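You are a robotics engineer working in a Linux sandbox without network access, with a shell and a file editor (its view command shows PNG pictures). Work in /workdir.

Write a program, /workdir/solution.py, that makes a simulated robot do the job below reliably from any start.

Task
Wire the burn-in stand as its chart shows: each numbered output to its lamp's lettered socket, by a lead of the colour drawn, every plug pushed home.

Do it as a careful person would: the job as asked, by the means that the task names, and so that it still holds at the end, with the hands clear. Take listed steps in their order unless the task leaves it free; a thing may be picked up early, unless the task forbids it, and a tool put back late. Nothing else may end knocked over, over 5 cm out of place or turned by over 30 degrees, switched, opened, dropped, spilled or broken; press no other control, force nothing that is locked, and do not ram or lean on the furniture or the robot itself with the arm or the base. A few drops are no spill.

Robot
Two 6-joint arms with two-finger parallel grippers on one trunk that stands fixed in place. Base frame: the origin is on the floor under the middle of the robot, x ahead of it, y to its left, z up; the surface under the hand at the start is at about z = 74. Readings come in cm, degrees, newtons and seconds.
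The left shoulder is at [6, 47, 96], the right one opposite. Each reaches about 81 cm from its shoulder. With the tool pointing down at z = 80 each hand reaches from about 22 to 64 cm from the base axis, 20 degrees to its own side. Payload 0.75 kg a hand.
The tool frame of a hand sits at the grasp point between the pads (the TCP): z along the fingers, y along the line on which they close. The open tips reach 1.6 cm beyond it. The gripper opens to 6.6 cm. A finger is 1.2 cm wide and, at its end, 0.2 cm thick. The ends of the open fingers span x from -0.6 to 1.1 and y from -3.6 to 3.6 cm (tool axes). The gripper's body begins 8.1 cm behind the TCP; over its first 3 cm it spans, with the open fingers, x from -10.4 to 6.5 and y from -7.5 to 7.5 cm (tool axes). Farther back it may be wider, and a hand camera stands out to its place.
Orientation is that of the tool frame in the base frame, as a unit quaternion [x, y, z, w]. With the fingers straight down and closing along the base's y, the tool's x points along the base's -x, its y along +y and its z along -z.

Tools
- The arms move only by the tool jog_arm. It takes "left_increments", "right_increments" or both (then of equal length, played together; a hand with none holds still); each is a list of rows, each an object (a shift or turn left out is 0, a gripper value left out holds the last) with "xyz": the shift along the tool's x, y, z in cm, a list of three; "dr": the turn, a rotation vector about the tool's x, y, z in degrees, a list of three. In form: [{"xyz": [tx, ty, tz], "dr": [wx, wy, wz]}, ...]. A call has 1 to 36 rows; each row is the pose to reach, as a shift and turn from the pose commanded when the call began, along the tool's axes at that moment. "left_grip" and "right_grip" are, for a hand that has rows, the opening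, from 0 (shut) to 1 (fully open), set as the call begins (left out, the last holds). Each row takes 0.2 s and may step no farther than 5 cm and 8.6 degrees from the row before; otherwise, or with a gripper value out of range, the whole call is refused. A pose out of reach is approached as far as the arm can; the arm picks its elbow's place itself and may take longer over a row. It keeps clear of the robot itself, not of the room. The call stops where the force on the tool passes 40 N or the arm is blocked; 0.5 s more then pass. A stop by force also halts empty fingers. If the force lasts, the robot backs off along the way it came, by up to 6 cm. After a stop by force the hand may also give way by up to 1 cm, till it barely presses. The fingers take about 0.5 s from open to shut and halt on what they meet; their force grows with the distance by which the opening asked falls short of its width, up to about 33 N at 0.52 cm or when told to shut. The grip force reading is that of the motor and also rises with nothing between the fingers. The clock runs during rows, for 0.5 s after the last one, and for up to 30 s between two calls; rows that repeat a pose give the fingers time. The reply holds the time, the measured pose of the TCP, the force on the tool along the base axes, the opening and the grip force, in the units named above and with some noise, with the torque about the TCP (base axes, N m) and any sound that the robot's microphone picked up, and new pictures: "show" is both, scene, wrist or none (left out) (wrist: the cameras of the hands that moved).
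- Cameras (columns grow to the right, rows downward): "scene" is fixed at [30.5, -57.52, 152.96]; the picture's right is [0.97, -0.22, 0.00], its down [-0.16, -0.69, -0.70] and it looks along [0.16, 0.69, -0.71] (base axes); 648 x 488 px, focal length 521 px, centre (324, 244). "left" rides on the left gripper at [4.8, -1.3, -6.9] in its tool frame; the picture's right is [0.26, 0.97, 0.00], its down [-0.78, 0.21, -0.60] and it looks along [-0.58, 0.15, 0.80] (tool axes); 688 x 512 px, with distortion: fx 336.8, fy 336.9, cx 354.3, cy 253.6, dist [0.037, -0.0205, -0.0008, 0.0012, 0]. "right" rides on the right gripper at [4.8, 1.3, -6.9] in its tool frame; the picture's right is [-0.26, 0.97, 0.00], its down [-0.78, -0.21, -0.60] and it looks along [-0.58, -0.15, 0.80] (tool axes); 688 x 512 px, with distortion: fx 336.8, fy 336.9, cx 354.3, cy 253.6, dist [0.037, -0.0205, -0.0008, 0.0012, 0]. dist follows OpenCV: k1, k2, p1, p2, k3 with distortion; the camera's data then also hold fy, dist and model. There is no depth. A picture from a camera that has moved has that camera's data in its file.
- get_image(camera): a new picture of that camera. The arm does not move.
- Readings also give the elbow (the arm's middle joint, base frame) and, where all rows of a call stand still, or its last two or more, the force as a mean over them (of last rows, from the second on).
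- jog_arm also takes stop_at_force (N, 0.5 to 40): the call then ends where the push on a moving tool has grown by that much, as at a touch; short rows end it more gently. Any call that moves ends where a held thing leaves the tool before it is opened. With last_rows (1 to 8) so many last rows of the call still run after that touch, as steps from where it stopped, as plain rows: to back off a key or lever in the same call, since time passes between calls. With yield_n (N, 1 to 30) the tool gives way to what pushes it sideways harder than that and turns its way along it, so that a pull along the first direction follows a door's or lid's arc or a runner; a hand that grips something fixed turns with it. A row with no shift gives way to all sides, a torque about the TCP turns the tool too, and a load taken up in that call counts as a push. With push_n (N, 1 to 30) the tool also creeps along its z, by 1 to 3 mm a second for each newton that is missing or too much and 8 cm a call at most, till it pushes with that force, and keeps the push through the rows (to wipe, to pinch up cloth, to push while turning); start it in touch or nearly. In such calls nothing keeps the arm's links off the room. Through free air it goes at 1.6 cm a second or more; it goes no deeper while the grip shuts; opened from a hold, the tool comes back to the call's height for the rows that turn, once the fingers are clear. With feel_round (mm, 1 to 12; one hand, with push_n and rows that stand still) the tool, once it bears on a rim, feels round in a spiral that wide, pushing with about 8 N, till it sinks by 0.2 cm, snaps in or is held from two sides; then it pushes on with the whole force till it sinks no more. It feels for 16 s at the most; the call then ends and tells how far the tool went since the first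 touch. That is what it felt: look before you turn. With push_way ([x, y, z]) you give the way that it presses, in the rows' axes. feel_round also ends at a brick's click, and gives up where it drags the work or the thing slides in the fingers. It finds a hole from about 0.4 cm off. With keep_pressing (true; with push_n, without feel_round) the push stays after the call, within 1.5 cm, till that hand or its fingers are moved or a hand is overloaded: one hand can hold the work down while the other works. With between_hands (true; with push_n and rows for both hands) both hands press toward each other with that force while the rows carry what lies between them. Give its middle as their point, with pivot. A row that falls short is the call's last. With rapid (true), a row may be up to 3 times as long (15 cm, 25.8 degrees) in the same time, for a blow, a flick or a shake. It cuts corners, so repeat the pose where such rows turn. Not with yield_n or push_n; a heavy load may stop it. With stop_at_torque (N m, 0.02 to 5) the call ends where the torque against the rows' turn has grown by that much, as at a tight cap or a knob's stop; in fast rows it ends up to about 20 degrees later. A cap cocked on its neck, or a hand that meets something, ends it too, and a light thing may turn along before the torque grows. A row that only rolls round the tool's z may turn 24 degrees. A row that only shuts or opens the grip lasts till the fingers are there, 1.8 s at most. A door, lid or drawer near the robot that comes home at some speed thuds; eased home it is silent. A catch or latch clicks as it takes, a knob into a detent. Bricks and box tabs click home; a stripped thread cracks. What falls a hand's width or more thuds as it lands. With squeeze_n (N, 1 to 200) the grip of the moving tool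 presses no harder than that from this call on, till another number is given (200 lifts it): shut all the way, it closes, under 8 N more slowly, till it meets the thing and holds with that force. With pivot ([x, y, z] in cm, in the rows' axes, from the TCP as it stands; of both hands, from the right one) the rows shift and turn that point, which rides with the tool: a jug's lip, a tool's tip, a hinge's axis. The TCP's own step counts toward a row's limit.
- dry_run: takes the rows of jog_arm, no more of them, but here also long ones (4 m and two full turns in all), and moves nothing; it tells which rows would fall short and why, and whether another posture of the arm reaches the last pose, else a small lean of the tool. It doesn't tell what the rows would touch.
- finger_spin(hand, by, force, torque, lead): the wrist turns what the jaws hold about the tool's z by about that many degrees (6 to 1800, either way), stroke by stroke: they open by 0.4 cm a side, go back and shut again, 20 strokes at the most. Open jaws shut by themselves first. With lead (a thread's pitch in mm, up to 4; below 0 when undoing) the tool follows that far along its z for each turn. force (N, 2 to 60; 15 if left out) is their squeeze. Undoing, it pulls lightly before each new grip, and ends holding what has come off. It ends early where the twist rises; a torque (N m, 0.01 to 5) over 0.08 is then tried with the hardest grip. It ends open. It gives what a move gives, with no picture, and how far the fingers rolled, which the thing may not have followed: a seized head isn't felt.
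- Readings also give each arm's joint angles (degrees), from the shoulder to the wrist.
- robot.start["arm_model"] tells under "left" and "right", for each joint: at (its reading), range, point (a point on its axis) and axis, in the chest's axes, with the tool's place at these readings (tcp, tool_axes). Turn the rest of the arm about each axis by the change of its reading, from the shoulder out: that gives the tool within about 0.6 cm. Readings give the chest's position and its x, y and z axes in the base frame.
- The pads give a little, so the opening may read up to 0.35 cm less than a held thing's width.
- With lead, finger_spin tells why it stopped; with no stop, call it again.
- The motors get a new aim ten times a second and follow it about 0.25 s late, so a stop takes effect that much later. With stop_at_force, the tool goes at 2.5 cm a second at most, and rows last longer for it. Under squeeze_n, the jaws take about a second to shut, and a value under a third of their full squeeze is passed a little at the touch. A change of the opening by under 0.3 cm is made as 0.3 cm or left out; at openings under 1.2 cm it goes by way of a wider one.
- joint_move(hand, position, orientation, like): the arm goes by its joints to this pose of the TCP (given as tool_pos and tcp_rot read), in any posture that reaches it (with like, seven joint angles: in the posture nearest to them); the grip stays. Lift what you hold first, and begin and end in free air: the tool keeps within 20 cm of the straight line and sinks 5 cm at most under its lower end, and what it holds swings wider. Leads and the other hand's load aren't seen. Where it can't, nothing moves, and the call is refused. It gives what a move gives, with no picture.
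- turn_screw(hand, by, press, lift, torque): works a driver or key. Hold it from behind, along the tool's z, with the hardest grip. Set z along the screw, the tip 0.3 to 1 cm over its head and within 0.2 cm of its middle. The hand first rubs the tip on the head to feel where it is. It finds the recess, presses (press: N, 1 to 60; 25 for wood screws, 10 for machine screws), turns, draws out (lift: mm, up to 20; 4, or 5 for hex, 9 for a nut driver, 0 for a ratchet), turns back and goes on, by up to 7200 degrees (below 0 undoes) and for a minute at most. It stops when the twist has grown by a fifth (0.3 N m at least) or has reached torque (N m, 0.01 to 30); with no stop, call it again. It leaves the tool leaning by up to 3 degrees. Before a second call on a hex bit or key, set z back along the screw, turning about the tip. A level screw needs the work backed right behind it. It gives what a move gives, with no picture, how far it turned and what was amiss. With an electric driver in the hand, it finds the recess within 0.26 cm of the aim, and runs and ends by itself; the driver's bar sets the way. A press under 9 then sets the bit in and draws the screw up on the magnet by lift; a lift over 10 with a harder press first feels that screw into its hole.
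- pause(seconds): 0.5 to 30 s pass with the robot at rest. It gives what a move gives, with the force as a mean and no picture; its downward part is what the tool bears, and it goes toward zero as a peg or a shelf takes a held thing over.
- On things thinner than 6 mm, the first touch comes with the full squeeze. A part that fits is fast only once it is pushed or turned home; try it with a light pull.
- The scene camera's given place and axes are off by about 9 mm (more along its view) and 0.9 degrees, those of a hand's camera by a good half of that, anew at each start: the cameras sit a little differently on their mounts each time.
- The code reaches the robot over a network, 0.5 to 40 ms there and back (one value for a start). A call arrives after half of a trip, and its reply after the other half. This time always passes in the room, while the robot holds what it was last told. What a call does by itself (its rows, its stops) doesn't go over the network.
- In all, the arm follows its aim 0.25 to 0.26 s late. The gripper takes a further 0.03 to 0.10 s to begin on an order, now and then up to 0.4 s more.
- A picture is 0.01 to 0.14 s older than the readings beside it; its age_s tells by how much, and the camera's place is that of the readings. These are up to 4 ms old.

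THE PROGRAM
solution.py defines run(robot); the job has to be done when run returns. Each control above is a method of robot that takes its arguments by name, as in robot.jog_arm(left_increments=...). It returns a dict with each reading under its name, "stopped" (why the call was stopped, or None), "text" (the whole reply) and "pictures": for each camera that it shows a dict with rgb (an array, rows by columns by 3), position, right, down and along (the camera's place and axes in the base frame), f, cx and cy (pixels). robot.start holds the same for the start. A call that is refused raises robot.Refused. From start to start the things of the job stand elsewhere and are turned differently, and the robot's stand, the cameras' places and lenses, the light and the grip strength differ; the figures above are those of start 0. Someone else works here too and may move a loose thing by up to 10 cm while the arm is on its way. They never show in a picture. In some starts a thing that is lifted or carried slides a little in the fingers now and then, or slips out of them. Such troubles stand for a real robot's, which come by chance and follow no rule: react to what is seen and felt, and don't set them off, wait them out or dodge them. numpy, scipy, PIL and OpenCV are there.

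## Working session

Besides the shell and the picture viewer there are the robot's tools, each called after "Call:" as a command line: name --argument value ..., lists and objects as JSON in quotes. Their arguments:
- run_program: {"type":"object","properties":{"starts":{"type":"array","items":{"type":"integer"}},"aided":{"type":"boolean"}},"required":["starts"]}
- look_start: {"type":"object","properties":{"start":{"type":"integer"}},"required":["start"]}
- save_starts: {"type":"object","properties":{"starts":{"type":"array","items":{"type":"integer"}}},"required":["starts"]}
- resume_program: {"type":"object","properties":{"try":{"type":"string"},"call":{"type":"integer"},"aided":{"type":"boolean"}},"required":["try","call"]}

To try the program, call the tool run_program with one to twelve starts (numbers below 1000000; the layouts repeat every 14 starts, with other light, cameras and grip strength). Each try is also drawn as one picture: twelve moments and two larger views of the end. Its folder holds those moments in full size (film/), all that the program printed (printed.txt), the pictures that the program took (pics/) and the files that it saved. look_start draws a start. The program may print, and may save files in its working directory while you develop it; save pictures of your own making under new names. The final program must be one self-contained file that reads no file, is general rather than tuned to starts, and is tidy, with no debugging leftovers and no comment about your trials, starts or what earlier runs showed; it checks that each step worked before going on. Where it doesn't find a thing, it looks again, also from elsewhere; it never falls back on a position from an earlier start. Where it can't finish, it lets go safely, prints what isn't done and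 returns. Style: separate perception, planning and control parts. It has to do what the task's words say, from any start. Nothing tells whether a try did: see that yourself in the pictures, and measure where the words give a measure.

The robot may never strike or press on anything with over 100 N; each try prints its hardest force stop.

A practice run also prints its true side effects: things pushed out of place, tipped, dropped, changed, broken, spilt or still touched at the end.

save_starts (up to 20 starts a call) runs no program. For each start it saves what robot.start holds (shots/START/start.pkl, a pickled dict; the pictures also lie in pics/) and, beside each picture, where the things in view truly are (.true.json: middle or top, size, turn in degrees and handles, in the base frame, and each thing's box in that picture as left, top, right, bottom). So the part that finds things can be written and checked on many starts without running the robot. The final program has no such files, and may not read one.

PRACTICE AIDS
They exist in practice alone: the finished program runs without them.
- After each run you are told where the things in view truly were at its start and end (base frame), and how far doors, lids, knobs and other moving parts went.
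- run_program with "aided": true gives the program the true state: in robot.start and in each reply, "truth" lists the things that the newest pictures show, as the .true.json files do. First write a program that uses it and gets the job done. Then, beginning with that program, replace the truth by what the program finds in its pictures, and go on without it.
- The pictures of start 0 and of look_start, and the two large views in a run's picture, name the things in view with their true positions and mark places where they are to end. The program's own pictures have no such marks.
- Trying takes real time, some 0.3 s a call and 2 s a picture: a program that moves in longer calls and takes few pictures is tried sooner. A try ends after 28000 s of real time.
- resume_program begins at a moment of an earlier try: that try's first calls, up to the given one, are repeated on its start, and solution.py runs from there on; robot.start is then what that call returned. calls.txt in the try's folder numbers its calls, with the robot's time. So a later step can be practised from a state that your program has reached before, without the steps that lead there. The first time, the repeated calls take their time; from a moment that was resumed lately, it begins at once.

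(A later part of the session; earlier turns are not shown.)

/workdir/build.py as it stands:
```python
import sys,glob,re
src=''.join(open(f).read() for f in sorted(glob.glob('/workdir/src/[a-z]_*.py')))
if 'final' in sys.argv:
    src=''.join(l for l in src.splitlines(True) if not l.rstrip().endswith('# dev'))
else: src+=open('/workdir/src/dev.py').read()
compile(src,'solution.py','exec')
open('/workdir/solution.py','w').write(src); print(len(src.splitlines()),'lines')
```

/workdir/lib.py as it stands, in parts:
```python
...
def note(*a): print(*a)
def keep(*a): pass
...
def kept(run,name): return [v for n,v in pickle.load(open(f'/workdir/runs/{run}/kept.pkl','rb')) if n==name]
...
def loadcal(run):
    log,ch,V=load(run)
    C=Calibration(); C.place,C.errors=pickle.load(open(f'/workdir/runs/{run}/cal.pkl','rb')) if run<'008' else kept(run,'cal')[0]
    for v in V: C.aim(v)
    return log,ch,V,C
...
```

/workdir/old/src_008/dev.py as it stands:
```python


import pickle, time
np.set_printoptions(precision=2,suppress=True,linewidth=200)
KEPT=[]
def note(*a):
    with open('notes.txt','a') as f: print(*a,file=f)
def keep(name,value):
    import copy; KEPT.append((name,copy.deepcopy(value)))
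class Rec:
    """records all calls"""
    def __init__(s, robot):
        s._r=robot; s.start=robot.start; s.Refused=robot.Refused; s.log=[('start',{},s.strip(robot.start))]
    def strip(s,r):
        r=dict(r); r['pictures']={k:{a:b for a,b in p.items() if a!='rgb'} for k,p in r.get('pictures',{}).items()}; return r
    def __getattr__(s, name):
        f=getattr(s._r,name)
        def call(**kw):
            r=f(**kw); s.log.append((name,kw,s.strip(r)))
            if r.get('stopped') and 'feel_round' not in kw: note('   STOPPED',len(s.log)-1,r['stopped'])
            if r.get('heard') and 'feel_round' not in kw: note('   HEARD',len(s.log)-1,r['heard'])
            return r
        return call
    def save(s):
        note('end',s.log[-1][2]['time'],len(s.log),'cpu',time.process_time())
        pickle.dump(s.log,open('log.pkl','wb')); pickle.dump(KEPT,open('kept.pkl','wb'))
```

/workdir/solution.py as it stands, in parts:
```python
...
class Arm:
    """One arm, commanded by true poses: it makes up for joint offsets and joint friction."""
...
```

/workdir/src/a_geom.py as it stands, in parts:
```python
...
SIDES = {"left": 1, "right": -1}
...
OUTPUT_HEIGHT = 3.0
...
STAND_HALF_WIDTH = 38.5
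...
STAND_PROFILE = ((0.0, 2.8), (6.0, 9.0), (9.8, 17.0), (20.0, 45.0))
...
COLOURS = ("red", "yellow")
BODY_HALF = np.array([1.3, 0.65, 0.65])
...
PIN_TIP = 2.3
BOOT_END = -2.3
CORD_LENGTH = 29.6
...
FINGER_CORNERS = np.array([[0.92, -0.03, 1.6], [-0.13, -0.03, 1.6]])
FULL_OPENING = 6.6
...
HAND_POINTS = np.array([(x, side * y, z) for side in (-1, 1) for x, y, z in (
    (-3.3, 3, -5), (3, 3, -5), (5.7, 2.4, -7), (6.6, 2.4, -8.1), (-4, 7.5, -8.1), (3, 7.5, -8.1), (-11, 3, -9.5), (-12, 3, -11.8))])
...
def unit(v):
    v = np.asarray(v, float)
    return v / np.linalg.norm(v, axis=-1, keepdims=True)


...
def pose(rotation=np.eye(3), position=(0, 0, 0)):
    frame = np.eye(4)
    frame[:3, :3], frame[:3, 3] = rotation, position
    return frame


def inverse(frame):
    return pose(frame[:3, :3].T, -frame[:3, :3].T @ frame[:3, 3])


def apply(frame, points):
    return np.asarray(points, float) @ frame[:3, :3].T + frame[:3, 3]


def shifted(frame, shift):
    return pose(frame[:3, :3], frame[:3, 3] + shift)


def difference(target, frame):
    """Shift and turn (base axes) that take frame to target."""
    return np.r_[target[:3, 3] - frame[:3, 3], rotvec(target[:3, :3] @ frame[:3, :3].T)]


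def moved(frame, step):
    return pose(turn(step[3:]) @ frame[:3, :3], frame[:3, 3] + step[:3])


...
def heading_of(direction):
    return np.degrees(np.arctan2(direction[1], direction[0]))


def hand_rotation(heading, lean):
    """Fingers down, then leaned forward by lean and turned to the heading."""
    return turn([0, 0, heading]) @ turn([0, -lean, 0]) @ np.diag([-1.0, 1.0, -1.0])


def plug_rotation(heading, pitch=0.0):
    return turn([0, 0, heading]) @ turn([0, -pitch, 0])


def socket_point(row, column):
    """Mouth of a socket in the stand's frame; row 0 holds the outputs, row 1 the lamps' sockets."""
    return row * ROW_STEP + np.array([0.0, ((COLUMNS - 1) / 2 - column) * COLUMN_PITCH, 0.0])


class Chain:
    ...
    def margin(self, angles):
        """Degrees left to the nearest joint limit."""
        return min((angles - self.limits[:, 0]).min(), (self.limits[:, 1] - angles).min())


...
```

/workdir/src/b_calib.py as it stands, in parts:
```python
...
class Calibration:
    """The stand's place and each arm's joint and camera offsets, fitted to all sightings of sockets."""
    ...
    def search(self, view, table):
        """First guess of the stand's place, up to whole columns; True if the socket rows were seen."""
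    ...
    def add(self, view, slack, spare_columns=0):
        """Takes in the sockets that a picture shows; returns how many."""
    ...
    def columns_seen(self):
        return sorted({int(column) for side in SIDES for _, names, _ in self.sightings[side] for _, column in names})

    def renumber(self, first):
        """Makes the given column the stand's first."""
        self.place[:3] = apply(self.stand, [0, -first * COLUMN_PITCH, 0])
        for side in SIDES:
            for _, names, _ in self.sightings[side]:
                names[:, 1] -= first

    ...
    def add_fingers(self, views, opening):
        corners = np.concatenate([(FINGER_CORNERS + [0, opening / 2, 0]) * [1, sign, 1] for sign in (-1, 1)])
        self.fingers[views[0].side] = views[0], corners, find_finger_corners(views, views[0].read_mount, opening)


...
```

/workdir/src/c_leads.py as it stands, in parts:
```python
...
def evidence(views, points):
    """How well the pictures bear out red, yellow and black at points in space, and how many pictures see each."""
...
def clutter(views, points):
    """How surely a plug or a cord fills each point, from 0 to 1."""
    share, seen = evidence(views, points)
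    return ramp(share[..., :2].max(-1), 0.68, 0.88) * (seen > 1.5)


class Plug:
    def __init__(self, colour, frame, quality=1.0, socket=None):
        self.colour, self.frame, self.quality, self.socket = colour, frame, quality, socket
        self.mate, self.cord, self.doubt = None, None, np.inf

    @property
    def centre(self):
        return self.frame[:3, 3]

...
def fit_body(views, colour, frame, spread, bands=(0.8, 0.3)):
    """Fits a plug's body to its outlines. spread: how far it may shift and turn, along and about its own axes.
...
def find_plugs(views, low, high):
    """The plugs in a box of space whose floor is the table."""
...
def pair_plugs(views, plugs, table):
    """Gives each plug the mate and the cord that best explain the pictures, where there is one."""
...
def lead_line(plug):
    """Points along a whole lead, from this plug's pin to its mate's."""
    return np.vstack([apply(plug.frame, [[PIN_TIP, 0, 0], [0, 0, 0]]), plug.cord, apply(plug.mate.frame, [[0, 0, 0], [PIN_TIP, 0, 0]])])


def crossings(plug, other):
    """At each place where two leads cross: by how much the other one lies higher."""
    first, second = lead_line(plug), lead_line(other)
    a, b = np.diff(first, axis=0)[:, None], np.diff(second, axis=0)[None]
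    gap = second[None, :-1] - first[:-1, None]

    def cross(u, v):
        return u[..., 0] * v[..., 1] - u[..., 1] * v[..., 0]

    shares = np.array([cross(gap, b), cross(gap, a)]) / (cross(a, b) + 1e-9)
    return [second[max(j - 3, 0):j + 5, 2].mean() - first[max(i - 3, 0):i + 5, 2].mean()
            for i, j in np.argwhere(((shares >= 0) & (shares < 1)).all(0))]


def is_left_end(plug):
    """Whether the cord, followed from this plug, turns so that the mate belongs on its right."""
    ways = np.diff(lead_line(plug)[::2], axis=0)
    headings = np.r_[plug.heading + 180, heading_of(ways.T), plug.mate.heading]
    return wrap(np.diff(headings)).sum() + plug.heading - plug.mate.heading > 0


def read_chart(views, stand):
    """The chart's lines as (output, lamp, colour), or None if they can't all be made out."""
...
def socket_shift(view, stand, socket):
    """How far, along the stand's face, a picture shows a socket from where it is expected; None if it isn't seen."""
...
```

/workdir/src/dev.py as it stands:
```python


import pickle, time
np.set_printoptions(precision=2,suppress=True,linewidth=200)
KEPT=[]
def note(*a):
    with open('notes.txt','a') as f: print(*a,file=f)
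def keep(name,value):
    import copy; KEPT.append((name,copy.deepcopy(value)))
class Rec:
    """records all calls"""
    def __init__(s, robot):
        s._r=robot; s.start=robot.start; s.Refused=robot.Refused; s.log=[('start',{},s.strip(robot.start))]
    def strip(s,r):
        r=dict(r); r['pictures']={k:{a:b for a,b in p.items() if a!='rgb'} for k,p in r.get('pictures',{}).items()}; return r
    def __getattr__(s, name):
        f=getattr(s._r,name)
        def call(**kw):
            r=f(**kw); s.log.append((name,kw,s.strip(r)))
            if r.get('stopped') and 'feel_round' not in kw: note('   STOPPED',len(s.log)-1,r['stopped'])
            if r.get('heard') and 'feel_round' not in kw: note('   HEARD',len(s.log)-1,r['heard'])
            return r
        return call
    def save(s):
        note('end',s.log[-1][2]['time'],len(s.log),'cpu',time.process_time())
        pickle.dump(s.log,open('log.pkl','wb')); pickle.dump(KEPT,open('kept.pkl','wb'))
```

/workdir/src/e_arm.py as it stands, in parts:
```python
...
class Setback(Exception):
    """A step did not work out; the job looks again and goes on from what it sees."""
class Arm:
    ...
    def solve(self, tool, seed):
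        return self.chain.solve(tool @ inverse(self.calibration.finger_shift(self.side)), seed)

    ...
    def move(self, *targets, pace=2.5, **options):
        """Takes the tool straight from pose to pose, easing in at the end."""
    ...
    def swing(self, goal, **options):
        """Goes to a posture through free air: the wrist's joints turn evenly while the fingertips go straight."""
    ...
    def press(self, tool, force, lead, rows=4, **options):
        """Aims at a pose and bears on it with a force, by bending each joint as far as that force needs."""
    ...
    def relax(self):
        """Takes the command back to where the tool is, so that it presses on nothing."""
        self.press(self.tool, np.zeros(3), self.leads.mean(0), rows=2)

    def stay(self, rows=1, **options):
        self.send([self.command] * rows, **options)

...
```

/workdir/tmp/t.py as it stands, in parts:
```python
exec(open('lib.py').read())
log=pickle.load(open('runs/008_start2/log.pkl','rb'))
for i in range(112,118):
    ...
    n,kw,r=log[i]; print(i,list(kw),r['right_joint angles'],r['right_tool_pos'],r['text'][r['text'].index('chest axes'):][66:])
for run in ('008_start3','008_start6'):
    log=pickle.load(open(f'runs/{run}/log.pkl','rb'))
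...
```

View /workdir/tmp/m.png

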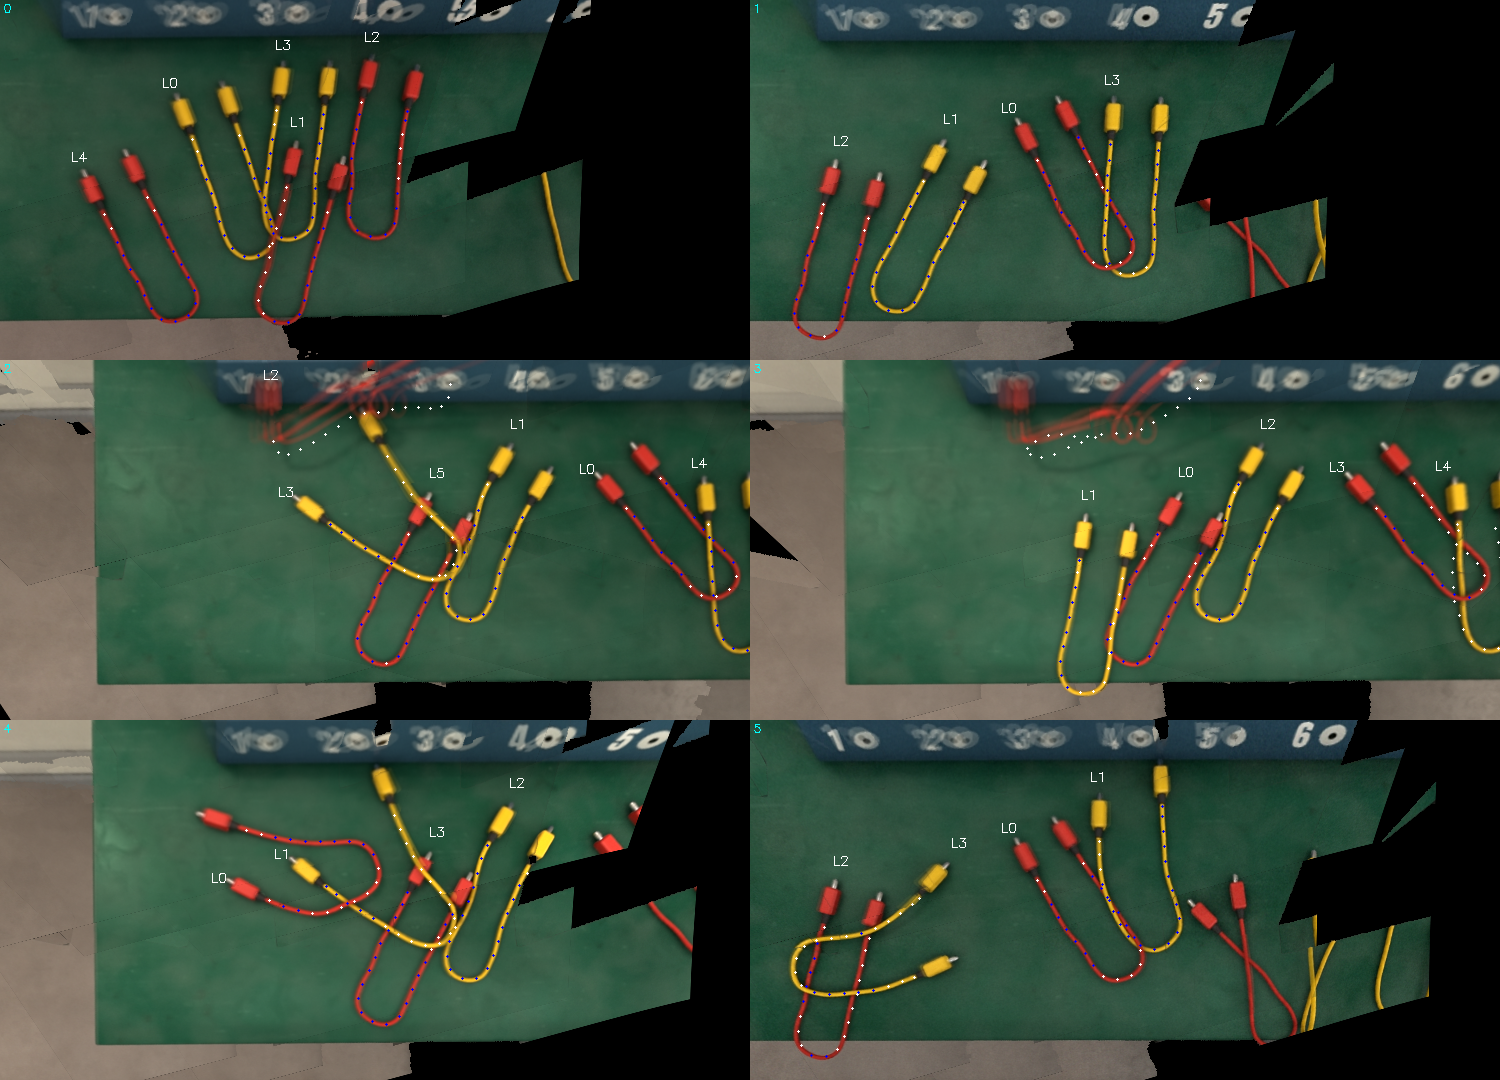

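```bash
cd /workdir && python3 - <<'E'
p='/workdir/src/c_leads.py'; s=open(p).read()
a=s.index('def crossings('); b=s.index('def is_left_end(')
s=s[:a]+'''def times_covered(views, plug, other):
    """At how many places the other plug's lead lies over this plug's."""
    first, second = lead_line(plug), lead_line(other)
    a, b = np.diff(first, axis=0)[:, None], np.diff(second, axis=0)[None]
    gap = second[None, :-1] - first[:-1, None]

    def cross(u, v):
        return u[..., 0] * v[..., 1] - u[..., 1] * v[..., 0]

    shares = np.array([cross(gap, b), cross(gap, a)]) / (cross(a, b) + 1e-9)
    count = 0
    for i, j in np.argwhere(((shares >= 0) & (shares < 1)).all(0)):
        rise = second[max(j - 3, 0):j + 5, 2].mean() - first[max(i - 3, 0):i + 5, 2].mean()
        if plug.colour != other.colour and abs(rise) < 1.2:
            spot = first[i] + shares[0, i, j] * a[i, 0] + [0, 0, rise / 2]
            share = evidence(views, spot + np.outer([-0.2, 0, 0.2], [0, 0, 1]))[0].mean(0)
            rise = share[other.colour] - share[plug.colour]
        count += rise > 0.1
    return count


'''+s[b:]
s=s.replace('''        self.mate, self.cord, self.doubt = None, None, np.inf
''','''        self.mate, self.cord, self.doubt = None, None, np.inf
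        self.covered = 0
''')
open(p,'w').write(s)
E
cat > src/d_plan.py <<'E'


# ---------------------------------------------------------------- planning

STAND_OFF = 3.5
CARRY_HEIGHT = 10.5
LEANS = (28, 22, 35, 42, 16, 48)


class Grip:
    """How the fingers take a plug: how far forward, how wide they open, and how much higher than usual."""

    def __init__(self, forward=0.0, opening=2.5, raised=0.0):
        self.forward, self.opening, self.raised = forward, opening, raised
        self.cost = abs(forward) + (2.5 - opening) + 3 * raised

    def tool(self, lean):
        """The tool's pose in the plug's frame; the fingertips end just above the plug's underside."""
        rotation = hand_rotation(0, lean)
        corner = FINGER_CORNERS[0] * [1, 0, 1]
        return pose(rotation, np.array([self.forward - 0.35, 0, 0.2 + self.raised - BODY_HALF[2]]) - rotation @ corner)

    def swept(self):
        """Points of the plug's frame that the fingers pass through as they come down and shut."""
        points = []
        for z in np.array([-0.42, -0.1, 0.3, 0.8, 1.4, 2.0, 2.8]) + 1.3 * self.raised:
            for x in self.forward + np.arange(-0.6 - 0.5 * max(z, 0), 0.9, 0.3):
                for y in np.arange(0.95 if z < 0.7 else 0.1, self.opening / 2 + 0.35 + 0.25 * max(z, 0), 0.25):
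                    points += [(x, y, z), (x, -y, z)]
        return np.array(points)


GRIPS = [Grip(forward, opening, raised) for raised in (0.0, 0.4) for opening in (2.5, 1.95) for forward in (0.0, 0.35, -0.45)]


def choose_grip(views, plug, failures):
    """The grip with the least in its way, and its cost. failures: places and grips that went wrong."""
    failed = [grip for place, grip in failures if np.linalg.norm(place - plug.centre) < 2.0]
    frame, costs = levelled(plug.frame), []
    for grip in GRIPS:
        blocked = clutter(views, apply(frame, grip.swept())).sum()
        costs.append(grip.cost + min(0.5 * blocked, 4 + 0.1 * blocked) + 3 * failed.count(grip)
                     + 1.5 * sum(other.raised == grip.raised for other in failed))
    return GRIPS[np.argmin(costs)], min(costs)


def seated_pose(stand, socket, gap=0.0):
    """A plug's pose before a socket, with this gap between its body and the stand."""
    return stand @ pose(position=socket_point(*socket) - [BODY_HALF[0] + gap, 0, 0])


def levelled(frame):
    """A plug's pose without its roll, which the fingers undo."""
    return pose(plug_rotation(heading_of(frame[:3, 0]), np.degrees(np.arcsin(frame[2, 0]))), frame[:3, 3])


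def at_height(frame, height):
    return shifted(frame, [0, 0, height - frame[2, 3]])


def hand_clearance(stand, tool):
    """Height of the hand, less its fingers, above the table and the stand."""
    points = apply(inverse(stand) @ tool, HAND_POINTS)
    floor = np.full(len(points), -OUTPUT_HEIGHT)
    for front, height in STAND_PROFILE:
        floor[(points[:, 0] > front - 0.8) & (np.abs(points[:, 1]) < STAND_HALF_WIDTH + 1)] = height
    return (points[:, 2] - floor).min()


def grasp_pose(stand, frame, grip, lean):
    """The tool's pose at a plug, kept off the table."""
    tool = frame @ grip.tool(lean)
    lowest = apply(tool, FINGER_CORNERS)[:, 2].min()
    return shifted(tool, [0, 0, max(0, stand[2, 3] - OUTPUT_HEIGHT + 0.2 + grip.raised - lowest)])


def approach_poses(grasp, frame):
    """Tool poses on the way down to a grasp on the plug with this frame."""
    back = -unit(frame[:3, 0] * [1, 1, 0])
    return [shifted(grasp, back * behind + [0, 0, above]) for behind, above in ((2, 13), (1.5, 4.5), (0, 1.7), (0, 0))]


def carry_poses(stand, start, end):
    """Plug poses of a carry: up, over the other leads, and down."""
    height = stand[2, 3] - OUTPUT_HEIGHT + CARRY_HEIGHT
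    if np.linalg.norm((end - start)[:2, 3]) < 6:
        height = max(start[2, 3], end[2, 3]) + 2
    return [at_height(start, max(height, start[2, 3] + 1)), at_height(end, height), end]


def socket_way(views, stand, socket):
    """Plug poses from the clearest place to come down before a socket to the stand-off there."""
    ready = seated_pose(stand, socket, STAND_OFF)
    column = np.mgrid[-3.0:2.6:0.4, -1.2:1.3:0.3, -0.6:7.0:0.4].reshape(3, -1).T
    column = column[column[:, 2] + socket_point(*socket)[2] + OUTPUT_HEIGHT < CARRY_HEIGHT]
    places = [(np.hypot(back, aside), ready @ pose(position=[-back, aside, 0])) for back in (0, 4) for aside in (0, -3.5, 3.5)]
    _, down = min(places, key=lambda place: place[0] + clutter(views, apply(place[1], column)).sum())
    return [down, ready]


def route_cost(arm, stand, tools):
    """How awkward it is to take the tool straight from pose to pose, and the posture to start in; inf if it can't be done."""
    ends = [arm.posture(tools[0]), arm.posture(tools[-1])]
    if any(posture is None for posture in ends):
        return np.inf, None
    path = ends[:1]
    for start, end in zip(tools, tools[1:]):
        step = difference(end, start)
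        count = int(max(np.linalg.norm(step[:3]) / 4, np.linalg.norm(step[3:]) / 8)) + 1
        for share in np.arange(1, count + 1) / count:
            tool = moved(start, step * share)
            path.append(arm.solve(tool, path[-1]))
            if path[-1] is None or arm.chain.margin(path[-1]) < 7 or path[-1][4] < 6 or path[-1][2] < 20 or hand_clearance(stand, tool) < 1.5:
                return np.inf, None
    path = np.array(path)
    return 0.15 * max(0, 14 - path[:, 4].min()) + 0.2 * max(0, 16 - path[-1, 4]) + 0.08 * max(0, 40 - path[:, 2].min()), path[0]


class Transfer:
    """A way to take one plug somewhere: the arm, its grip, lean and first posture, and the plug's poses at the end."""

    def __init__(self, plug, way, arm, grip, lean, posture, cost):
        self.plug, self.way, self.arm, self.grip, self.lean, self.posture, self.cost = plug, way, arm, grip, lean, posture, cost
        self.socket = None


def plan_transfer(arms, stand, plug, grip, way, beyond=(), leans=LEANS):
    """The easiest transfer of a plug to the end of a way, from which the arm could also go beyond; or None."""
    best, frame = None, levelled(plug.frame)
    for lean, arm in itertools.product(leans, arms):
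        lean_cost = 0.06 * abs(lean - LEANS[0])
        if best is not None and best.cost <= lean_cost + 0.2:
            continue
        grasp = grasp_pose(stand, frame, grip, lean)
        held = inverse(grasp) @ frame
        places = carry_poses(stand, frame, way[0]) + list(way[1:]) + list(beyond)
        cost, posture = route_cost(arm, stand, approach_poses(grasp, frame) + [place @ inverse(held) for place in places])
        if cost + lean_cost < (np.inf if best is None else best.cost):
            best = Transfer(plug, way, arm, grip, lean, posture, cost + lean_cost)
    return best


def plan_insertion(arms, stand, plug, grip, socket, way=None):
    way = way or [seated_pose(stand, socket, STAND_OFF)]
    transfer = plan_transfer(arms, stand, plug, grip, way, [seated_pose(stand, socket, -0.5)])
    if transfer is not None:
        transfer.socket = socket
    return transfer


def resting_places(views, stand, near):
    """Poses for a plug on the table, the clearest and the nearest to a point first."""
    footprint = np.mgrid[-2.4:2.5:0.4, -1.8:1.9:0.3, -0.4:3.0:0.45].reshape(3, -1).T
    places = []
    for x, y in itertools.product(stand[0, 3] - np.array([8, 11, 14, 17, 20]), near[1] + np.arange(-15, 16, 2.5)):
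        spot = np.array([x, y, stand[2, 3] - OUTPUT_HEIGHT + BODY_HALF[2] + 0.1])
        cost = 0.25 * np.linalg.norm((spot - near)[:2]) + min(0.3 * clutter(views, spot + footprint).sum(), 6)
        places += [(cost + 0.02 * abs(heading), pose(plug_rotation(heading), spot)) for heading in (0, -30, 30)]
    return [place for _, place in sorted(places, key=lambda place: place[0])]


def plan_relocation(arms, stand, views, plug, grip, socket):
    """A transfer of a plug to a place on the table from which it can be taken to its socket, or at least toward it."""
    places = resting_places(views, stand, seated_pose(stand, socket, 9)[:3, 3])
    if plug.mate.socket is not None:
        places = [place for place in places if np.linalg.norm(apply(place, [BOOT_END, 0, 0]) - plug.mate.tail) < CORD_LENGTH - 7]
    places = [place for place in places if np.abs(difference(place, levelled(plug.frame)) / [3, 3, 3, 20, 20, 20]).max() > 1]
    for onward_limit in (1.5, 4.0, None):
        for place in places:
            if onward_limit is not None:
                onward = plan_insertion(arms, stand, Plug(plug.colour, place), GRIPS[0], socket)
                if onward is None or onward.cost > onward_limit:
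                    continue
            transfer = plan_transfer(arms, stand, plug, grip, [place], leans=LEANS + (8, 0))
            if transfer is not None:
                return transfer
    return None


def crossing_cost(stand, plug, socket):
    """Grows as a plug's way to its socket passes over its own mate, which would put a kink in the cord."""
    leg = unit((plug.mate.centre - plug.cord[len(plug.cord) // 2]) * [1, 1, 0])
    own_side = np.cross([0, 0, 1], leg) * (1 if is_left_end(plug) else -1)
    return min(0.8 * max(0, 3 - (seated_pose(stand, socket, STAND_OFF)[:3, 3] - plug.mate.centre) @ own_side), 8)


def assign_leads(stand, lines, leads):
    """Pairs lines of the chart with leads of their colour, so that the leads travel little."""
    pairs = []
    for colour in range(len(COLOURS)):
        own_lines, own_leads = [line for line in lines if line[2] == colour], [lead for lead in leads if lead.colour == colour]
        if own_lines and own_leads:
            wanted = [apply(stand, socket_point(0, output) + socket_point(1, lamp))[1] / 2 + stand[1, 3] / 2 for output, lamp, _ in own_lines]
            found = [(lead.centre[1] + lead.mate.centre[1]) / 2 for lead in own_leads]
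            pairs += [(own_lines[i], own_leads[j]) for i, j in zip(*linear_sum_assignment(np.subtract.outer(wanted, found) ** 2))]
    return pairs


def order_cost(stand, line, lead, lines, leads):
    """How much it would hinder the rest to wire this line now: leads on top go first, and so do outputs under its cord."""
    low, high = sorted(line[:2])
    cost = 3.0 * min(lead.covered, 2) + 2.5 * sum(low < output < high for output, _, _ in lines) + 0.6 * low
    for other in leads:
        for plug in (other, other.mate) if other is not lead else ():
            x, y, _ = apply(inverse(stand), plug.centre)
            cost += 1.0 * (x > -14 and socket_point(0, high)[1] - 1 < y < socket_point(0, low)[1] + 1)
    return cost
E
cat > src/f_job.py <<'E'


# ---------------------------------------------------------------- the job

CALIBRATION_POSES = ((34, 14, 96, 0, 30), (38, 26, 92, 15, 25), (42, 34, 84, 0, 25), (40, 22, 82, -25, 25), (40, 18, 86, 10, 40),
                     (40, 8, 88, -20, 35), (46, 14, 88, 0, 35), (38, 10, 94, 10, 10), (34, 14, 100, 0, 55))
GRIPPED_WIDTH = 1.19
PUSHES = (7, 13, 19, 25, 31)


class Job:
    def __init__(self, robot):
        self.robot = robot
        self.calibration = Calibration()
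        self.arms = {side: Arm(robot, side, self.calibration) for side in SIDES}
        self.parked = set()
        self.chart = None
        self.seated = {}
        self.leads = []
        self.views = []
        self.failed_grips = []
        self.setbacks = {}

    @property
    def stand(self):
        return self.calibration.stand

    def park(self, side):
        if side not in self.parked:
            arm = self.arms[side]
            arm.swing(arm.posture(pose(hand_rotation(0, 0), [28, 38 * SIDES[side], 104])), opening=FULL_OPENING)
            self.parked.add(side)

    def use(self, side):
        """The arm of that side, with the other one out of its way."""
        for other in SIDES.keys() - {side}:
            self.park(other)
        self.parked.discard(side)
        return self.arms[side]

    def look_from(self, side, tool):
        """A list with the picture from that pose, or an empty one if the hand doesn't get there."""
        posture = self.arms[side].posture(tool)
        if posture is None:
            return []
        try:
            arm = self.use(side)
            arm.swing(posture, opening=FULL_OPENING, show="wrist")
        except Setback as setback:
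            note("LOOK SETBACK", setback)  # dev
            return []
        return [arm.view()]

    def calibrate(self):
        calibration, views = self.calibration, {side: [] for side in SIDES}
        for side, sign in SIDES.items():
            for x, y, z, heading, lean in CALIBRATION_POSES:
                views[side] += self.look_from(side, pose(hand_rotation(sign * heading, lean), [x, sign * y, z]))
        every = views["left"] + views["right"]
        any(calibration.search(view, 74.0) for view in every)
        for side in SIDES:
            calibration.add_fingers(views[side], self.arms[side].opening)
            for view in views[side]:
                if calibration.add(view, 10 if len(calibration.sightings[side]) < 3 else 4, 6):
                    calibration.solve()
        calibration.renumber(calibration.columns_seen()[0])
        calibration.sightings = {side: [] for side in SIDES}
        counts = [calibration.add(view, 2.5) for view in every]
        fit = calibration.solve()
        note("calibrated", counts, calibration.columns_seen(), calibration.place, np.sqrt(np.mean(fit.fun ** 2)))  # dev
        keep("cal", (calibration.place, calibration.errors))  # dev
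        for view in every:
            calibration.aim(view)
        self.chart = read_chart(every, self.stand)
        note("chart", self.chart)  # dev
        calibration.sightings = {side: [] for side in SIDES}

    def survey(self, low, high):
        """Pictures of the table between two values of y, from above."""
        low, high = max(low, self.stand[1, 3] - 48), min(high, self.stand[1, 3] + 48)
        places = list(enumerate(np.linspace(low, high, max(int((high - low) / 7) + 2, 5))))
        self.views = []
        for side in sorted(SIDES, key=lambda side: side in self.parked):
            own = [(n, y) for n, y in places if (y > 0) == (side == "left")]
            if own and abs(own[0][1] - self.arms[side].tool[1, 3]) > abs(own[-1][1] - self.arms[side].tool[1, 3]):
                own.reverse()
            for n, y in own:
                x, lean = ((31, -18), (38, 5))[n % 2]
                self.views += self.look_from(side, pose(hand_rotation(0, lean), [x, y, self.calibration.table + 21]))

    def see_leads(self, low, high):
        """Looks at the table between two values of y. Returns the plugs there that are loose, and the seated ones whose mates are."""
        self.survey(low, high)
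        views, table = self.views, self.calibration.table
        seated = [Plug(colour, seated_pose(self.stand, socket), socket=socket) for socket, colour in self.seated.items()]
        loose = [plug for plug in find_plugs(views, [17, low - 12, table], [self.stand[0, 3] + 6, high + 12])
                 if all(np.linalg.norm(plug.centre - other.centre) > 1.5 for other in seated)]
        open_ends = [plug for plug in seated if self.other_socket(plug.socket) not in self.seated]
        pair_plugs(views, loose + open_ends, table)
        leads = [plug for plug in loose if plug.mate is not None and plug.mate.socket is None and plug.centre[1] > plug.mate.centre[1]]
        for lead in leads:
            lead.covered = sum(times_covered(views, lead, other) for other in leads if other is not lead)
        self.leads = leads + [old for old in self.leads if not low - 4 < (old.centre[1] + old.mate.centre[1]) / 2 < high + 4
                              and not any(same_lead(old, new) for new in leads)]
        keep("survey", (len(self.robot.log), len(views), [(p.colour, p.frame, p.quality, p.socket, p.cord, p.doubt) for p in loose + open_ends]))  # dev
        note("survey", round(low), round(high), len(views), "loose", len(loose), "doubts", [round(p.doubt) if p.mate else None for p in loose + open_ends], "leads", "".join(f" {COLOURS[l.colour][0]}{l.centre[1]:.0f}/{l.covered}" for l in sorted(self.leads, key=lambda l: -l.centre[1])), "t", self.robot.log[-1][2]["time"])  # dev
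        return leads, open_ends

    def other_socket(self, socket):
        return next(ends[1 - socket[0]] for ends in map(line_sockets, self.chart) if socket in ends)

    def pick(self, transfer):
        """Grips a plug; returns its pose in the tool frame."""
        arm, plug, grip = self.use(transfer.arm.side), transfer.plug, transfer.grip
        frame, views = levelled(plug.frame), []
        arm.swing(transfer.posture, opening=grip.opening)
        for stage in (1, 2):
            arm.move(approach_poses(grasp_pose(self.stand, frame, grip, transfer.lean), frame)[stage], pace=2.0 / stage, show="wrist")
            views.append(arm.view())
            seen, match, area = fit_body(views, plug.colour, frame, [0.5, 0.5, 0.2, 3, 4, 6])
            note(" approach", stage, difference(seen, levelled(plug.frame)), round(match, 2), round(area, 1), "z", round(seen[2, 3] - self.calibration.table, 2))  # dev
            if match < 0.6:
                raise Setback("the plug is no longer where it was")
            frame = levelled(seen)
        grasp = grasp_pose(self.stand, frame, grip, transfer.lean)
        self.failed_grips.append((frame[:3, 3], grip))
        arm.move(shifted(grasp, [0, 0, 0.9]), pace=0.5)
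        note(" half", difference(shifted(grasp, [0, 0, 0.9]), arm.tool))  # dev
        arm.move(grasp, pace=0.4, free=False)
        note(" down", difference(grasp, arm.tool), arm.force)  # dev
        if arm.tool[2, 3] - grasp[2, 3] > 0.45:
            raise Setback("something is in the way of the fingers")
        held = inverse(arm.tool) @ frame
        arm.stay(4, opening=0)
        note(" shut", arm.opening, difference(grasp, arm.tool))  # dev
        if abs(arm.opening - GRIPPED_WIDTH) > 0.1:
            raise Setback("the fingers did not close on the plug alone")
        self.failed_grips.pop()
        held[1, 3] = 0
        return held

    def see_held(self, arm, colour, held):
        """The pose of the gripped plug in the tool frame, as the newest picture shows it."""
        if arm.opening < GRIPPED_WIDTH - 0.2:
            raise Setback("the plug has left the fingers")
        seen, match, area = fit_body([arm.view()], colour, arm.tool @ held, [0.3, 0.1, 0.3, 1, 10, 1])
        note(" held", difference(inverse(held) @ inverse(arm.tool) @ seen, np.eye(4)), round(match, 2), round(area, 1), arm.opening)  # dev
        if match < 0.65:
            raise Setback("the plug has slid in the fingers")
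        return inverse(arm.tool) @ seen

    def carry(self, transfer, held):
        """Takes the gripped plug along its way; returns its pose in the tool frame, which may have changed."""
        arm = transfer.arm
        places = carry_poses(self.stand, arm.tool @ held, transfer.way[0]) + transfer.way[1:]
        arm.move(*[place @ inverse(held) for place in places], pace=1.5, stop_at_force=15, free=False, show="wrist")
        return self.see_held(arm, transfer.plug.colour, held)

    def line_up(self, arm, colour, held, socket):
        """Brings the pin before the socket, moving forward only so that the joints' play stays taken up."""
        aim = socket_shift(arm.view(), self.stand, socket)
        stand = self.stand if aim is None else shifted(self.stand, aim)
        for _ in range(3):
            arm.move(seated_pose(stand, socket, 2.3) @ inverse(held), pace=0.6, show="wrist")
            held = self.see_held(arm, colour, held)
            for gap in (1.8, 1.35):
                arm.move(seated_pose(stand, socket, gap) @ inverse(held), pace=0.3)
                miss = pin_miss(stand, socket, arm.tool @ held)
                note(" near", gap, miss, arm.lead, aim)  # dev
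            if np.linalg.norm(miss[1:]) < 0.16:
                break
            arm.move(seated_pose(stand, socket, STAND_OFF) @ inverse(held), pace=0.8)
        return stand, held

    def push_home(self, arm, stand, held, socket):
        """Slides the pin in and pushes ever harder; True once the plug snaps in."""
        lead, inward = arm.lead, stand[:3, 0]
        try:
            for force in (2,) + PUSHES:
                gap = max(0.0, -pin_miss(stand, socket, arm.tool @ held)[0] - (0.6 if force < 5 else 0.25))
                arm.press(seated_pose(stand, socket, gap) @ inverse(held), force * inward, lead)
                miss = pin_miss(stand, socket, arm.tool @ held)
                note(" push", force, miss, arm.force, arm.reply.get("heard"), "call", len(self.robot.log) - 1)  # dev
                if "snap" in str(arm.reply.get("heard")):
                    return True
                if np.linalg.norm(miss[1:]) > 0.4 + 0.02 * force and miss[0] < -0.5:
                    return False
            return False
        finally:
            arm.relax()

    def insert(self, arm, colour, held, socket):
        for _ in range(3):
            stand, held = self.line_up(arm, colour, held, socket)
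            if self.push_home(arm, stand, held, socket):
                self.seated[socket] = colour
                return
            arm.move(seated_pose(stand, socket, STAND_OFF) @ inverse(held), pace=0.6, free=False, show="wrist")
            held = self.see_held(arm, colour, held)
        raise Setback("the plug would not go in")

    def lay_down(self, arm, held):
        """Lowers a gripped plug to the table, clear of the stand."""
        plug = arm.tool @ held
        back = shifted(plug, [min(0, self.stand[0, 3] - 8 - plug[0, 3]), 0, 0])
        height = self.calibration.table + BODY_HALF[2] + 0.3
        arm.move(back @ inverse(held), at_height(back, height) @ inverse(held), pace=1.2, free=False)

    def withdraw(self, arm, opening):
        arm.stay(2, opening=opening)
        tool = arm.tool
        height = max(3, self.calibration.table + 16 - tool[2, 3])
        arm.move(shifted(tool, [0, 0, 2] - tool[:3, 2]), shifted(tool, [min(-1, self.stand[0, 3] - 8 - tool[0, 3]), 0, height]))

    def execute(self, transfer):
        """Carries out a transfer and leaves the hand empty and raised, whatever happens."""
        arm, held = transfer.arm, None
        note("transfer", COLOURS[transfer.plug.colour], transfer.plug.centre, round(transfer.plug.heading), "->", transfer.socket or ("REST", transfer.way[-1][:3, 3], round(heading_of(transfer.way[-1][:3, 0]))), arm.side, "lean", transfer.lean, "grip", GRIPS.index(transfer.grip), "cost", round(transfer.cost, 1), "down", transfer.way[0][:2, 3] - transfer.way[-1][:2, 3], "call", len(self.robot.log))  # dev
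        try:
            held = self.pick(transfer)
            held = self.carry(transfer, held)
            if transfer.socket is not None:
                self.insert(arm, transfer.plug.colour, held, transfer.socket)
        except Setback as setback:
            note("SETBACK", setback, "call", len(self.robot.log))  # dev
            if held is not None and arm.opening > 0.5:
                self.lay_down(arm, held)
            raise
        finally:
            self.withdraw(arm, transfer.grip.opening)

    def plan(self, choices):
        """The best transfer for one of the choices, each a plug, its socket and a cost."""
        options = []
        for plug, socket, cost in choices:
            grip, grip_cost = choose_grip(self.views, plug, self.failed_grips)
            transfer = plan_insertion(self.arms.values(), self.stand, plug, grip, socket, socket_way(self.views, self.stand, socket))
            options.append((cost + grip_cost + (4 if transfer is None else min(transfer.cost, 4)), plug, grip, socket, transfer))
            note(" option", plug.centre, round(plug.heading), socket, "cost", round(cost, 1), "grip", round(grip_cost, 1), transfer and round(transfer.cost, 1))  # dev
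        for _, plug, grip, socket, transfer in sorted(options, key=lambda option: option[0]):
            if transfer is None or transfer.cost > 4:
                transfer = plan_relocation(self.arms.values(), self.stand, self.views, plug, grip, socket) or transfer
            if transfer is not None:
                return transfer
        raise Setback("no hand can take the plug there")

    def open_lines(self):
        return [line for line in self.chart if not all(socket in self.seated for socket in line_sockets(line))]

    def next_line(self):
        """The line to work on, and the lead for it unless one of its plugs is in already."""
        lines = self.open_lines()
        fresh = [line for line in lines if not any(socket in self.seated for socket in line_sockets(line))]
        if any(sum(line[2] == colour for line in fresh) != sum(lead.colour == colour for lead in self.leads) for colour in range(len(COLOURS))):
            self.see_leads(self.stand[1, 3] - 43, self.stand[1, 3] + 43)
        options = [(-10, line, None) for line in lines if line not in fresh]
        options += [(order_cost(self.stand, line, lead, fresh, self.leads), line, lead) for line, lead in assign_leads(self.stand, fresh, self.leads)]
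        if not options:
            raise Setback("no lead is to be seen")
        return min(options, key=lambda option: option[0] + 3 * self.setbacks.get(option[1], 0))[1:]

    def first_choices(self, line, lead):
        """Looks at a loose lead again; either plug may go first, to the socket on its own side."""
        sockets = sorted(line_sockets(line), key=lambda socket: socket[1])
        spots = [lead.centre[1], lead.mate.centre[1]] + [self.calibration.socket(*socket)[1] for socket in sockets]
        leads, _ = self.see_leads(min(spots) - 3, max(spots) + 3)
        leads = [new for new in leads if same_lead(lead, new, 12)]
        if not leads:
            raise Setback("the lead is no longer where it was")
        lead = min(leads, key=lambda new: np.linalg.norm(new.centre + new.mate.centre - lead.centre - lead.mate.centre))
        plugs = (lead, lead.mate) if is_left_end(lead) else (lead.mate, lead)
        return [(plug, socket, crossing_cost(self.stand, plug, socket) + socket[0]) for plug, socket in zip(plugs, sockets)]

    def second_choices(self, line):
        """Looks for the loose end of the lead that is in one of the line's sockets."""
        done, socket = sorted(line_sockets(line), key=lambda socket: socket not in self.seated)
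        spots = [self.calibration.socket(*done)[1], self.calibration.socket(*socket)[1]]
        for low, high in ((min(spots) - 8, max(spots) + 8), (spots[0] - 30, spots[0] + 30)):
            _, ends = self.see_leads(low, high)
            end = next(end for end in ends if end.socket == done)
            if end.mate is not None and end.mate.socket is None and end.doubt < 25:
                return [(end.mate, socket, 0)]
        raise Setback("the lead's other plug is not to be seen")

    def step(self):
        line, lead = self.next_line()
        note("LINE", line, lead and lead.centre)  # dev
        try:
            transfer = self.plan(self.second_choices(line) if lead is None else self.first_choices(line, lead))
            self.execute(transfer)
            if transfer.socket is not None:
                self.leads = [other for other in self.leads if other not in (transfer.plug, transfer.plug.mate)]
        except Setback:
            self.setbacks[line] = self.setbacks.get(line, 0) + 1
            raise

    def work(self):
        self.calibrate()
        for _ in range(STEPS):
            if not self.open_lines():
                break
            try:
                self.step()
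            except Setback as setback:
                note("STEP SETBACK", setback)  # dev
            self.robot.save()  # dev
        self.see_leads(self.stand[1, 3] - 35, self.stand[1, 3] + 35)  # dev
        for side in SIDES:
            self.park(side)
        print(len(self.seated), "seated", sum(self.setbacks.values()), "setbacks")


STEPS = 26


def run(robot):
    robot = Rec(robot)  # dev
    try:  # dev
        Job(robot).work()
    finally:  # dev
        robot.save()  # dev
E
cat >> src/d_plan.py <<'E'


def line_sockets(line):
    return (0, line[0]), (1, line[1])


def same_lead(first, second, reach=3.0):
    """Whether two sightings may be of one lead."""
    shift = (first.centre + first.mate.centre - second.centre - second.mate.centre) / 2
    return first.colour == second.colour and np.linalg.norm(shift) < reach


def pin_miss(stand, socket, frame):
    """Where a plug's pin is, in the stand's axes, from where it is when the plug is home."""
    return apply(inverse(seated_pose(stand, socket)) @ frame, [PIN_TIP, 0, 0]) - [PIN_TIP, 0, 0]
E
sed -i "s/        note('end',s.log/        note('  -- t',s.log/" src/dev.py
python3 - <<'E'
p='/workdir/src/dev.py'; s=open(p).read()
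s=s.replace("if r.get('stopped') and 'feel_round' not in kw: note('   STOPPED',len(s.log)-1,r['stopped'])","if r.get('stopped'): note('   STOPPED',len(s.log)-1,r['stopped'][:150])\n            if 'out of reach' in r.get('text',''): note('   REACH',len(s.log)-1,[l for l in r['text'].split('\\n') if 'out of reach' in l])")
s=s.replace("if r.get('heard') and 'feel_round' not in kw:","if r.get('heard') and r['heard']!='snap':")
open(p,'w').write(s)
E
python3 build.py
cat > tmp/a.py <<'E'
exec(open('lib.py').read())
for run,k in (('008_start2',0),('008_start3',0),('008_start6',3),('009_start6',2),('009_start3',2)):
    log,ch,V,C=loadcal(run)
    class Rb: start=log[0][2]
    arms=[Arm(Rb,s,C) for s in SIDES]
    call,n,_=kept(run,'survey')[k]; S=[v for v in V if v.call<call][-n:]
    P=find_plugs(S,[17,-50,C.table],[C.stand[0,3]+6,55]); pair_plugs(S,P,C.table)
    L=[p for p in P if p.mate is not None and is_left_end(p)]
    print(run,k,C.place)
    for p in L:
        print('  ',COLOURS[p.colour],p.centre,'covered',[times_covered(S,p,o) for o in L if o is not p], [(GRIPS.index(g),round(c,1)) for g,c in (choose_grip(S,q,[]) for q in (p,p.mate))])
    p=min(L,key=lambda p:abs(p.centre[1]-18))
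    for sock in ((0,3),(1,5)):
        t=time.time(); way=socket_way(S,C.stand,sock); T=plan_insertion(arms,C.stand,p,GRIPS[0],sock,way); t1=time.time()
        print('   plan',p.centre,sock,T and (T.arm.side,T.lean,round(T.cost,2)),way[0][:3,3],'%.2f'%(t1-t))
        if T is None:
            T=plan_relocation(arms,C.stand,S,p,GRIPS[0],sock); print('   reloc',T and (T.arm.side,T.lean,round(T.cost,2),T.way[0][:3,3],heading_of(T.way[0][:3,0])),'%.2f'%(time.time()-t1))
E
python3 tmp/a.py
```

```text
1556 lines
008_start2 0 [50.86  6.91 76.96  0.81]
   yellow [42.49 31.67 74.76] covered [0, 0, np.int64(1), 0] [(1, np.float32(9.7)), (1, np.float32(10.1))]
   red [37.75 20.84 74.75] covered [0, 0, np.int64(0), 0] [(2, np.float32(15.9)), (5, np.float32(12.0))]
   red [46.28 13.35 74.6 ] covered [0, 0, 0, 0] [(1, np.float32(10.6)), (1, np.float32(15.6))]
   yellow [45.58 22.02 74.69] covered [np.int64(0), np.int64(1), 0, 0] [(1, np.float32(10.1)), (1, np.float32(10.9))]
   red [35.05 40.73 74.75] covered [0, 0, 0, 0] [(2, np.float32(11.9)), (2, np.float32(11.1))]
   plan [37.75 20.84 74.75] (0, 3) ('left', 28, 0.0) [41.95 14.78 76.96] 0.03
   plan [37.75 20.84 74.75] (1, 5) None [52.26 -6.57 82.76] 0.12
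   reloc ('left', 35, 0.42, array([42.86, -4.15, 74.71]), np.float64(0.0)) 0.28
008_start3 0 [50.24  6.34 76.98  0.28]
   red [40.22 22.44 74.57] covered [0, 0, np.int64(1)] [(2, np.float32(11.4)), (2, np.float32(13.0))]
   yellow [38.1  31.58 74.56] covered [0, 0, 0] [(2, np.float32(11.7)), (2, np.float32(13.6))]
   red [35.9  41.92 74.69] covered [0, 0, 0] [(2, np.float32(10.8)), (2, np.float32(10.1))]
   yellow [42.14 13.84 74.62] covered [np.int64(1), 0, 0] [(1, np.float32(10.6)), (1, np.float32(15.8))]
   plan [42.14 13.84 74.62] (0, 3) ('left', 28, 0.0) [45.43  7.32 76.98] 0.02
   plan [42.14 13.84 74.62] (1, 5) None [51.5  -7.15 82.78] 0.12
   reloc ('left', 42, 0.84, array([42.24, -4.68, 74.73]), np.float64(0.0)) 0.47
008_start6 3 [50.19 -8.62 76.82  0.15]
   red [ 41.08 -10.89  74.62] covered [0, 0, 0, np.int64(1), 0] [(2, np.float32(13.1)), (2, np.float32(14.3))]
   yellow [43.7  -0.02 74.63] covered [0, 0, 0, 0, 0] [(2, np.float32(10.7)), (2, np.float32(13.7))]
   red [48.58 22.82 76.87] covered [0, 0, np.int64(0), 0, 0] [(1, np.float32(10.4)), (1, np.float32(8.3))]
   yellow [39.11 18.95 74.57] covered [0, 0, np.int64(1), 0, np.int64(0)] [(1, np.float32(11.2)), (1, np.float32(13.2))]
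   yellow [ 40.05 -20.42  74.78] covered [np.int64(1), 0, 0, 0, 0] [(2, np.float32(17.2)), (2, np.float32(18.2))]
   red [38.83  8.02 74.52] covered [0, 0, 0, np.int64(4), 0] [(5, np.float32(16.1)), (2, np.float32(16.5))]
   plan [39.11 18.95 74.57] (0, 3) None [45.38 -4.14 76.82] 0.10
   reloc ('left', 28, 0.0, array([36.19, -6.65, 74.57]), np.float64(0.0)) 0.14
   plan [39.11 18.95 74.57] (1, 5) None [ 51.43 -22.12  82.62] 0.11
   reloc ('left', 28, 0.0, array([42.19, -7.14, 74.57]), np.float64(-29.999999999999996)) 1.62
009_start6 2 [50.23 -8.58 76.81  0.21]
   red [37.1  25.46 74.53] covered [np.int64(0), 0, 0] [(2, np.float32(12.2)), (2, np.float32(13.5))]
   yellow [38.88 19.37 74.57] covered [np.int64(1), 0, np.int64(0)] [(2, np.float32(12.9)), (1, np.float32(10.2))]
   yellow [43.75  0.02 74.54] covered [0, 0, 0] [(1, np.float32(14.2)), (1, np.float32(6.2))]
   red [38.9   8.07 74.34] covered [0, np.int64(4), 0] [(5, np.float32(18.5)), (5, np.float32(7.6))]
   plan [38.88 19.37 74.57] (0, 3) None [45.41 -4.09 76.81] 0.10
   reloc ('left', 28, 0.0, array([36.23, -4.11, 74.56]), np.float64(0.0)) 0.36
   plan [38.88 19.37 74.57] (1, 5) None [ 51.48 -22.07  82.61] 0.10
   reloc ('left', 35, 0.42, array([42.23, -9.59, 74.56]), np.float64(-29.999999999999996)) 16.95
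009_start3 2 [50.33  6.48 76.9   0.35]
   red [40.24 22.47 74.66] covered [np.int64(1), 0, 0] [(2, np.float32(9.7)), (1, np.float32(9.4))]
   yellow [44.38 15.12 74.61] covered [np.int64(1), 0, 0] [(1, np.float32(9.0)), (1, np.float32(11.9))]
   red [35.9  41.87 74.75] covered [0, 0, np.int64(4)] [(2, np.float32(12.8)), (3, np.float32(16.9))]
   yellow [38.1  31.59 74.79] covered [0, 0, np.int64(0)] [(2, np.float32(12.0)), (2, np.float32(8.1))]
   plan [44.38 15.12 74.61] (0, 3) ('left', 28, 0.0) [45.5  10.95 76.9 ] 0.02
   plan [44.38 15.12 74.61] (1, 5) None [51.61 -7.01 82.7 ] 0.12
   reloc ('left', 42, 0.84, array([42.33, -4.54, 74.65]), np.float64(0.0)) 0.47
```

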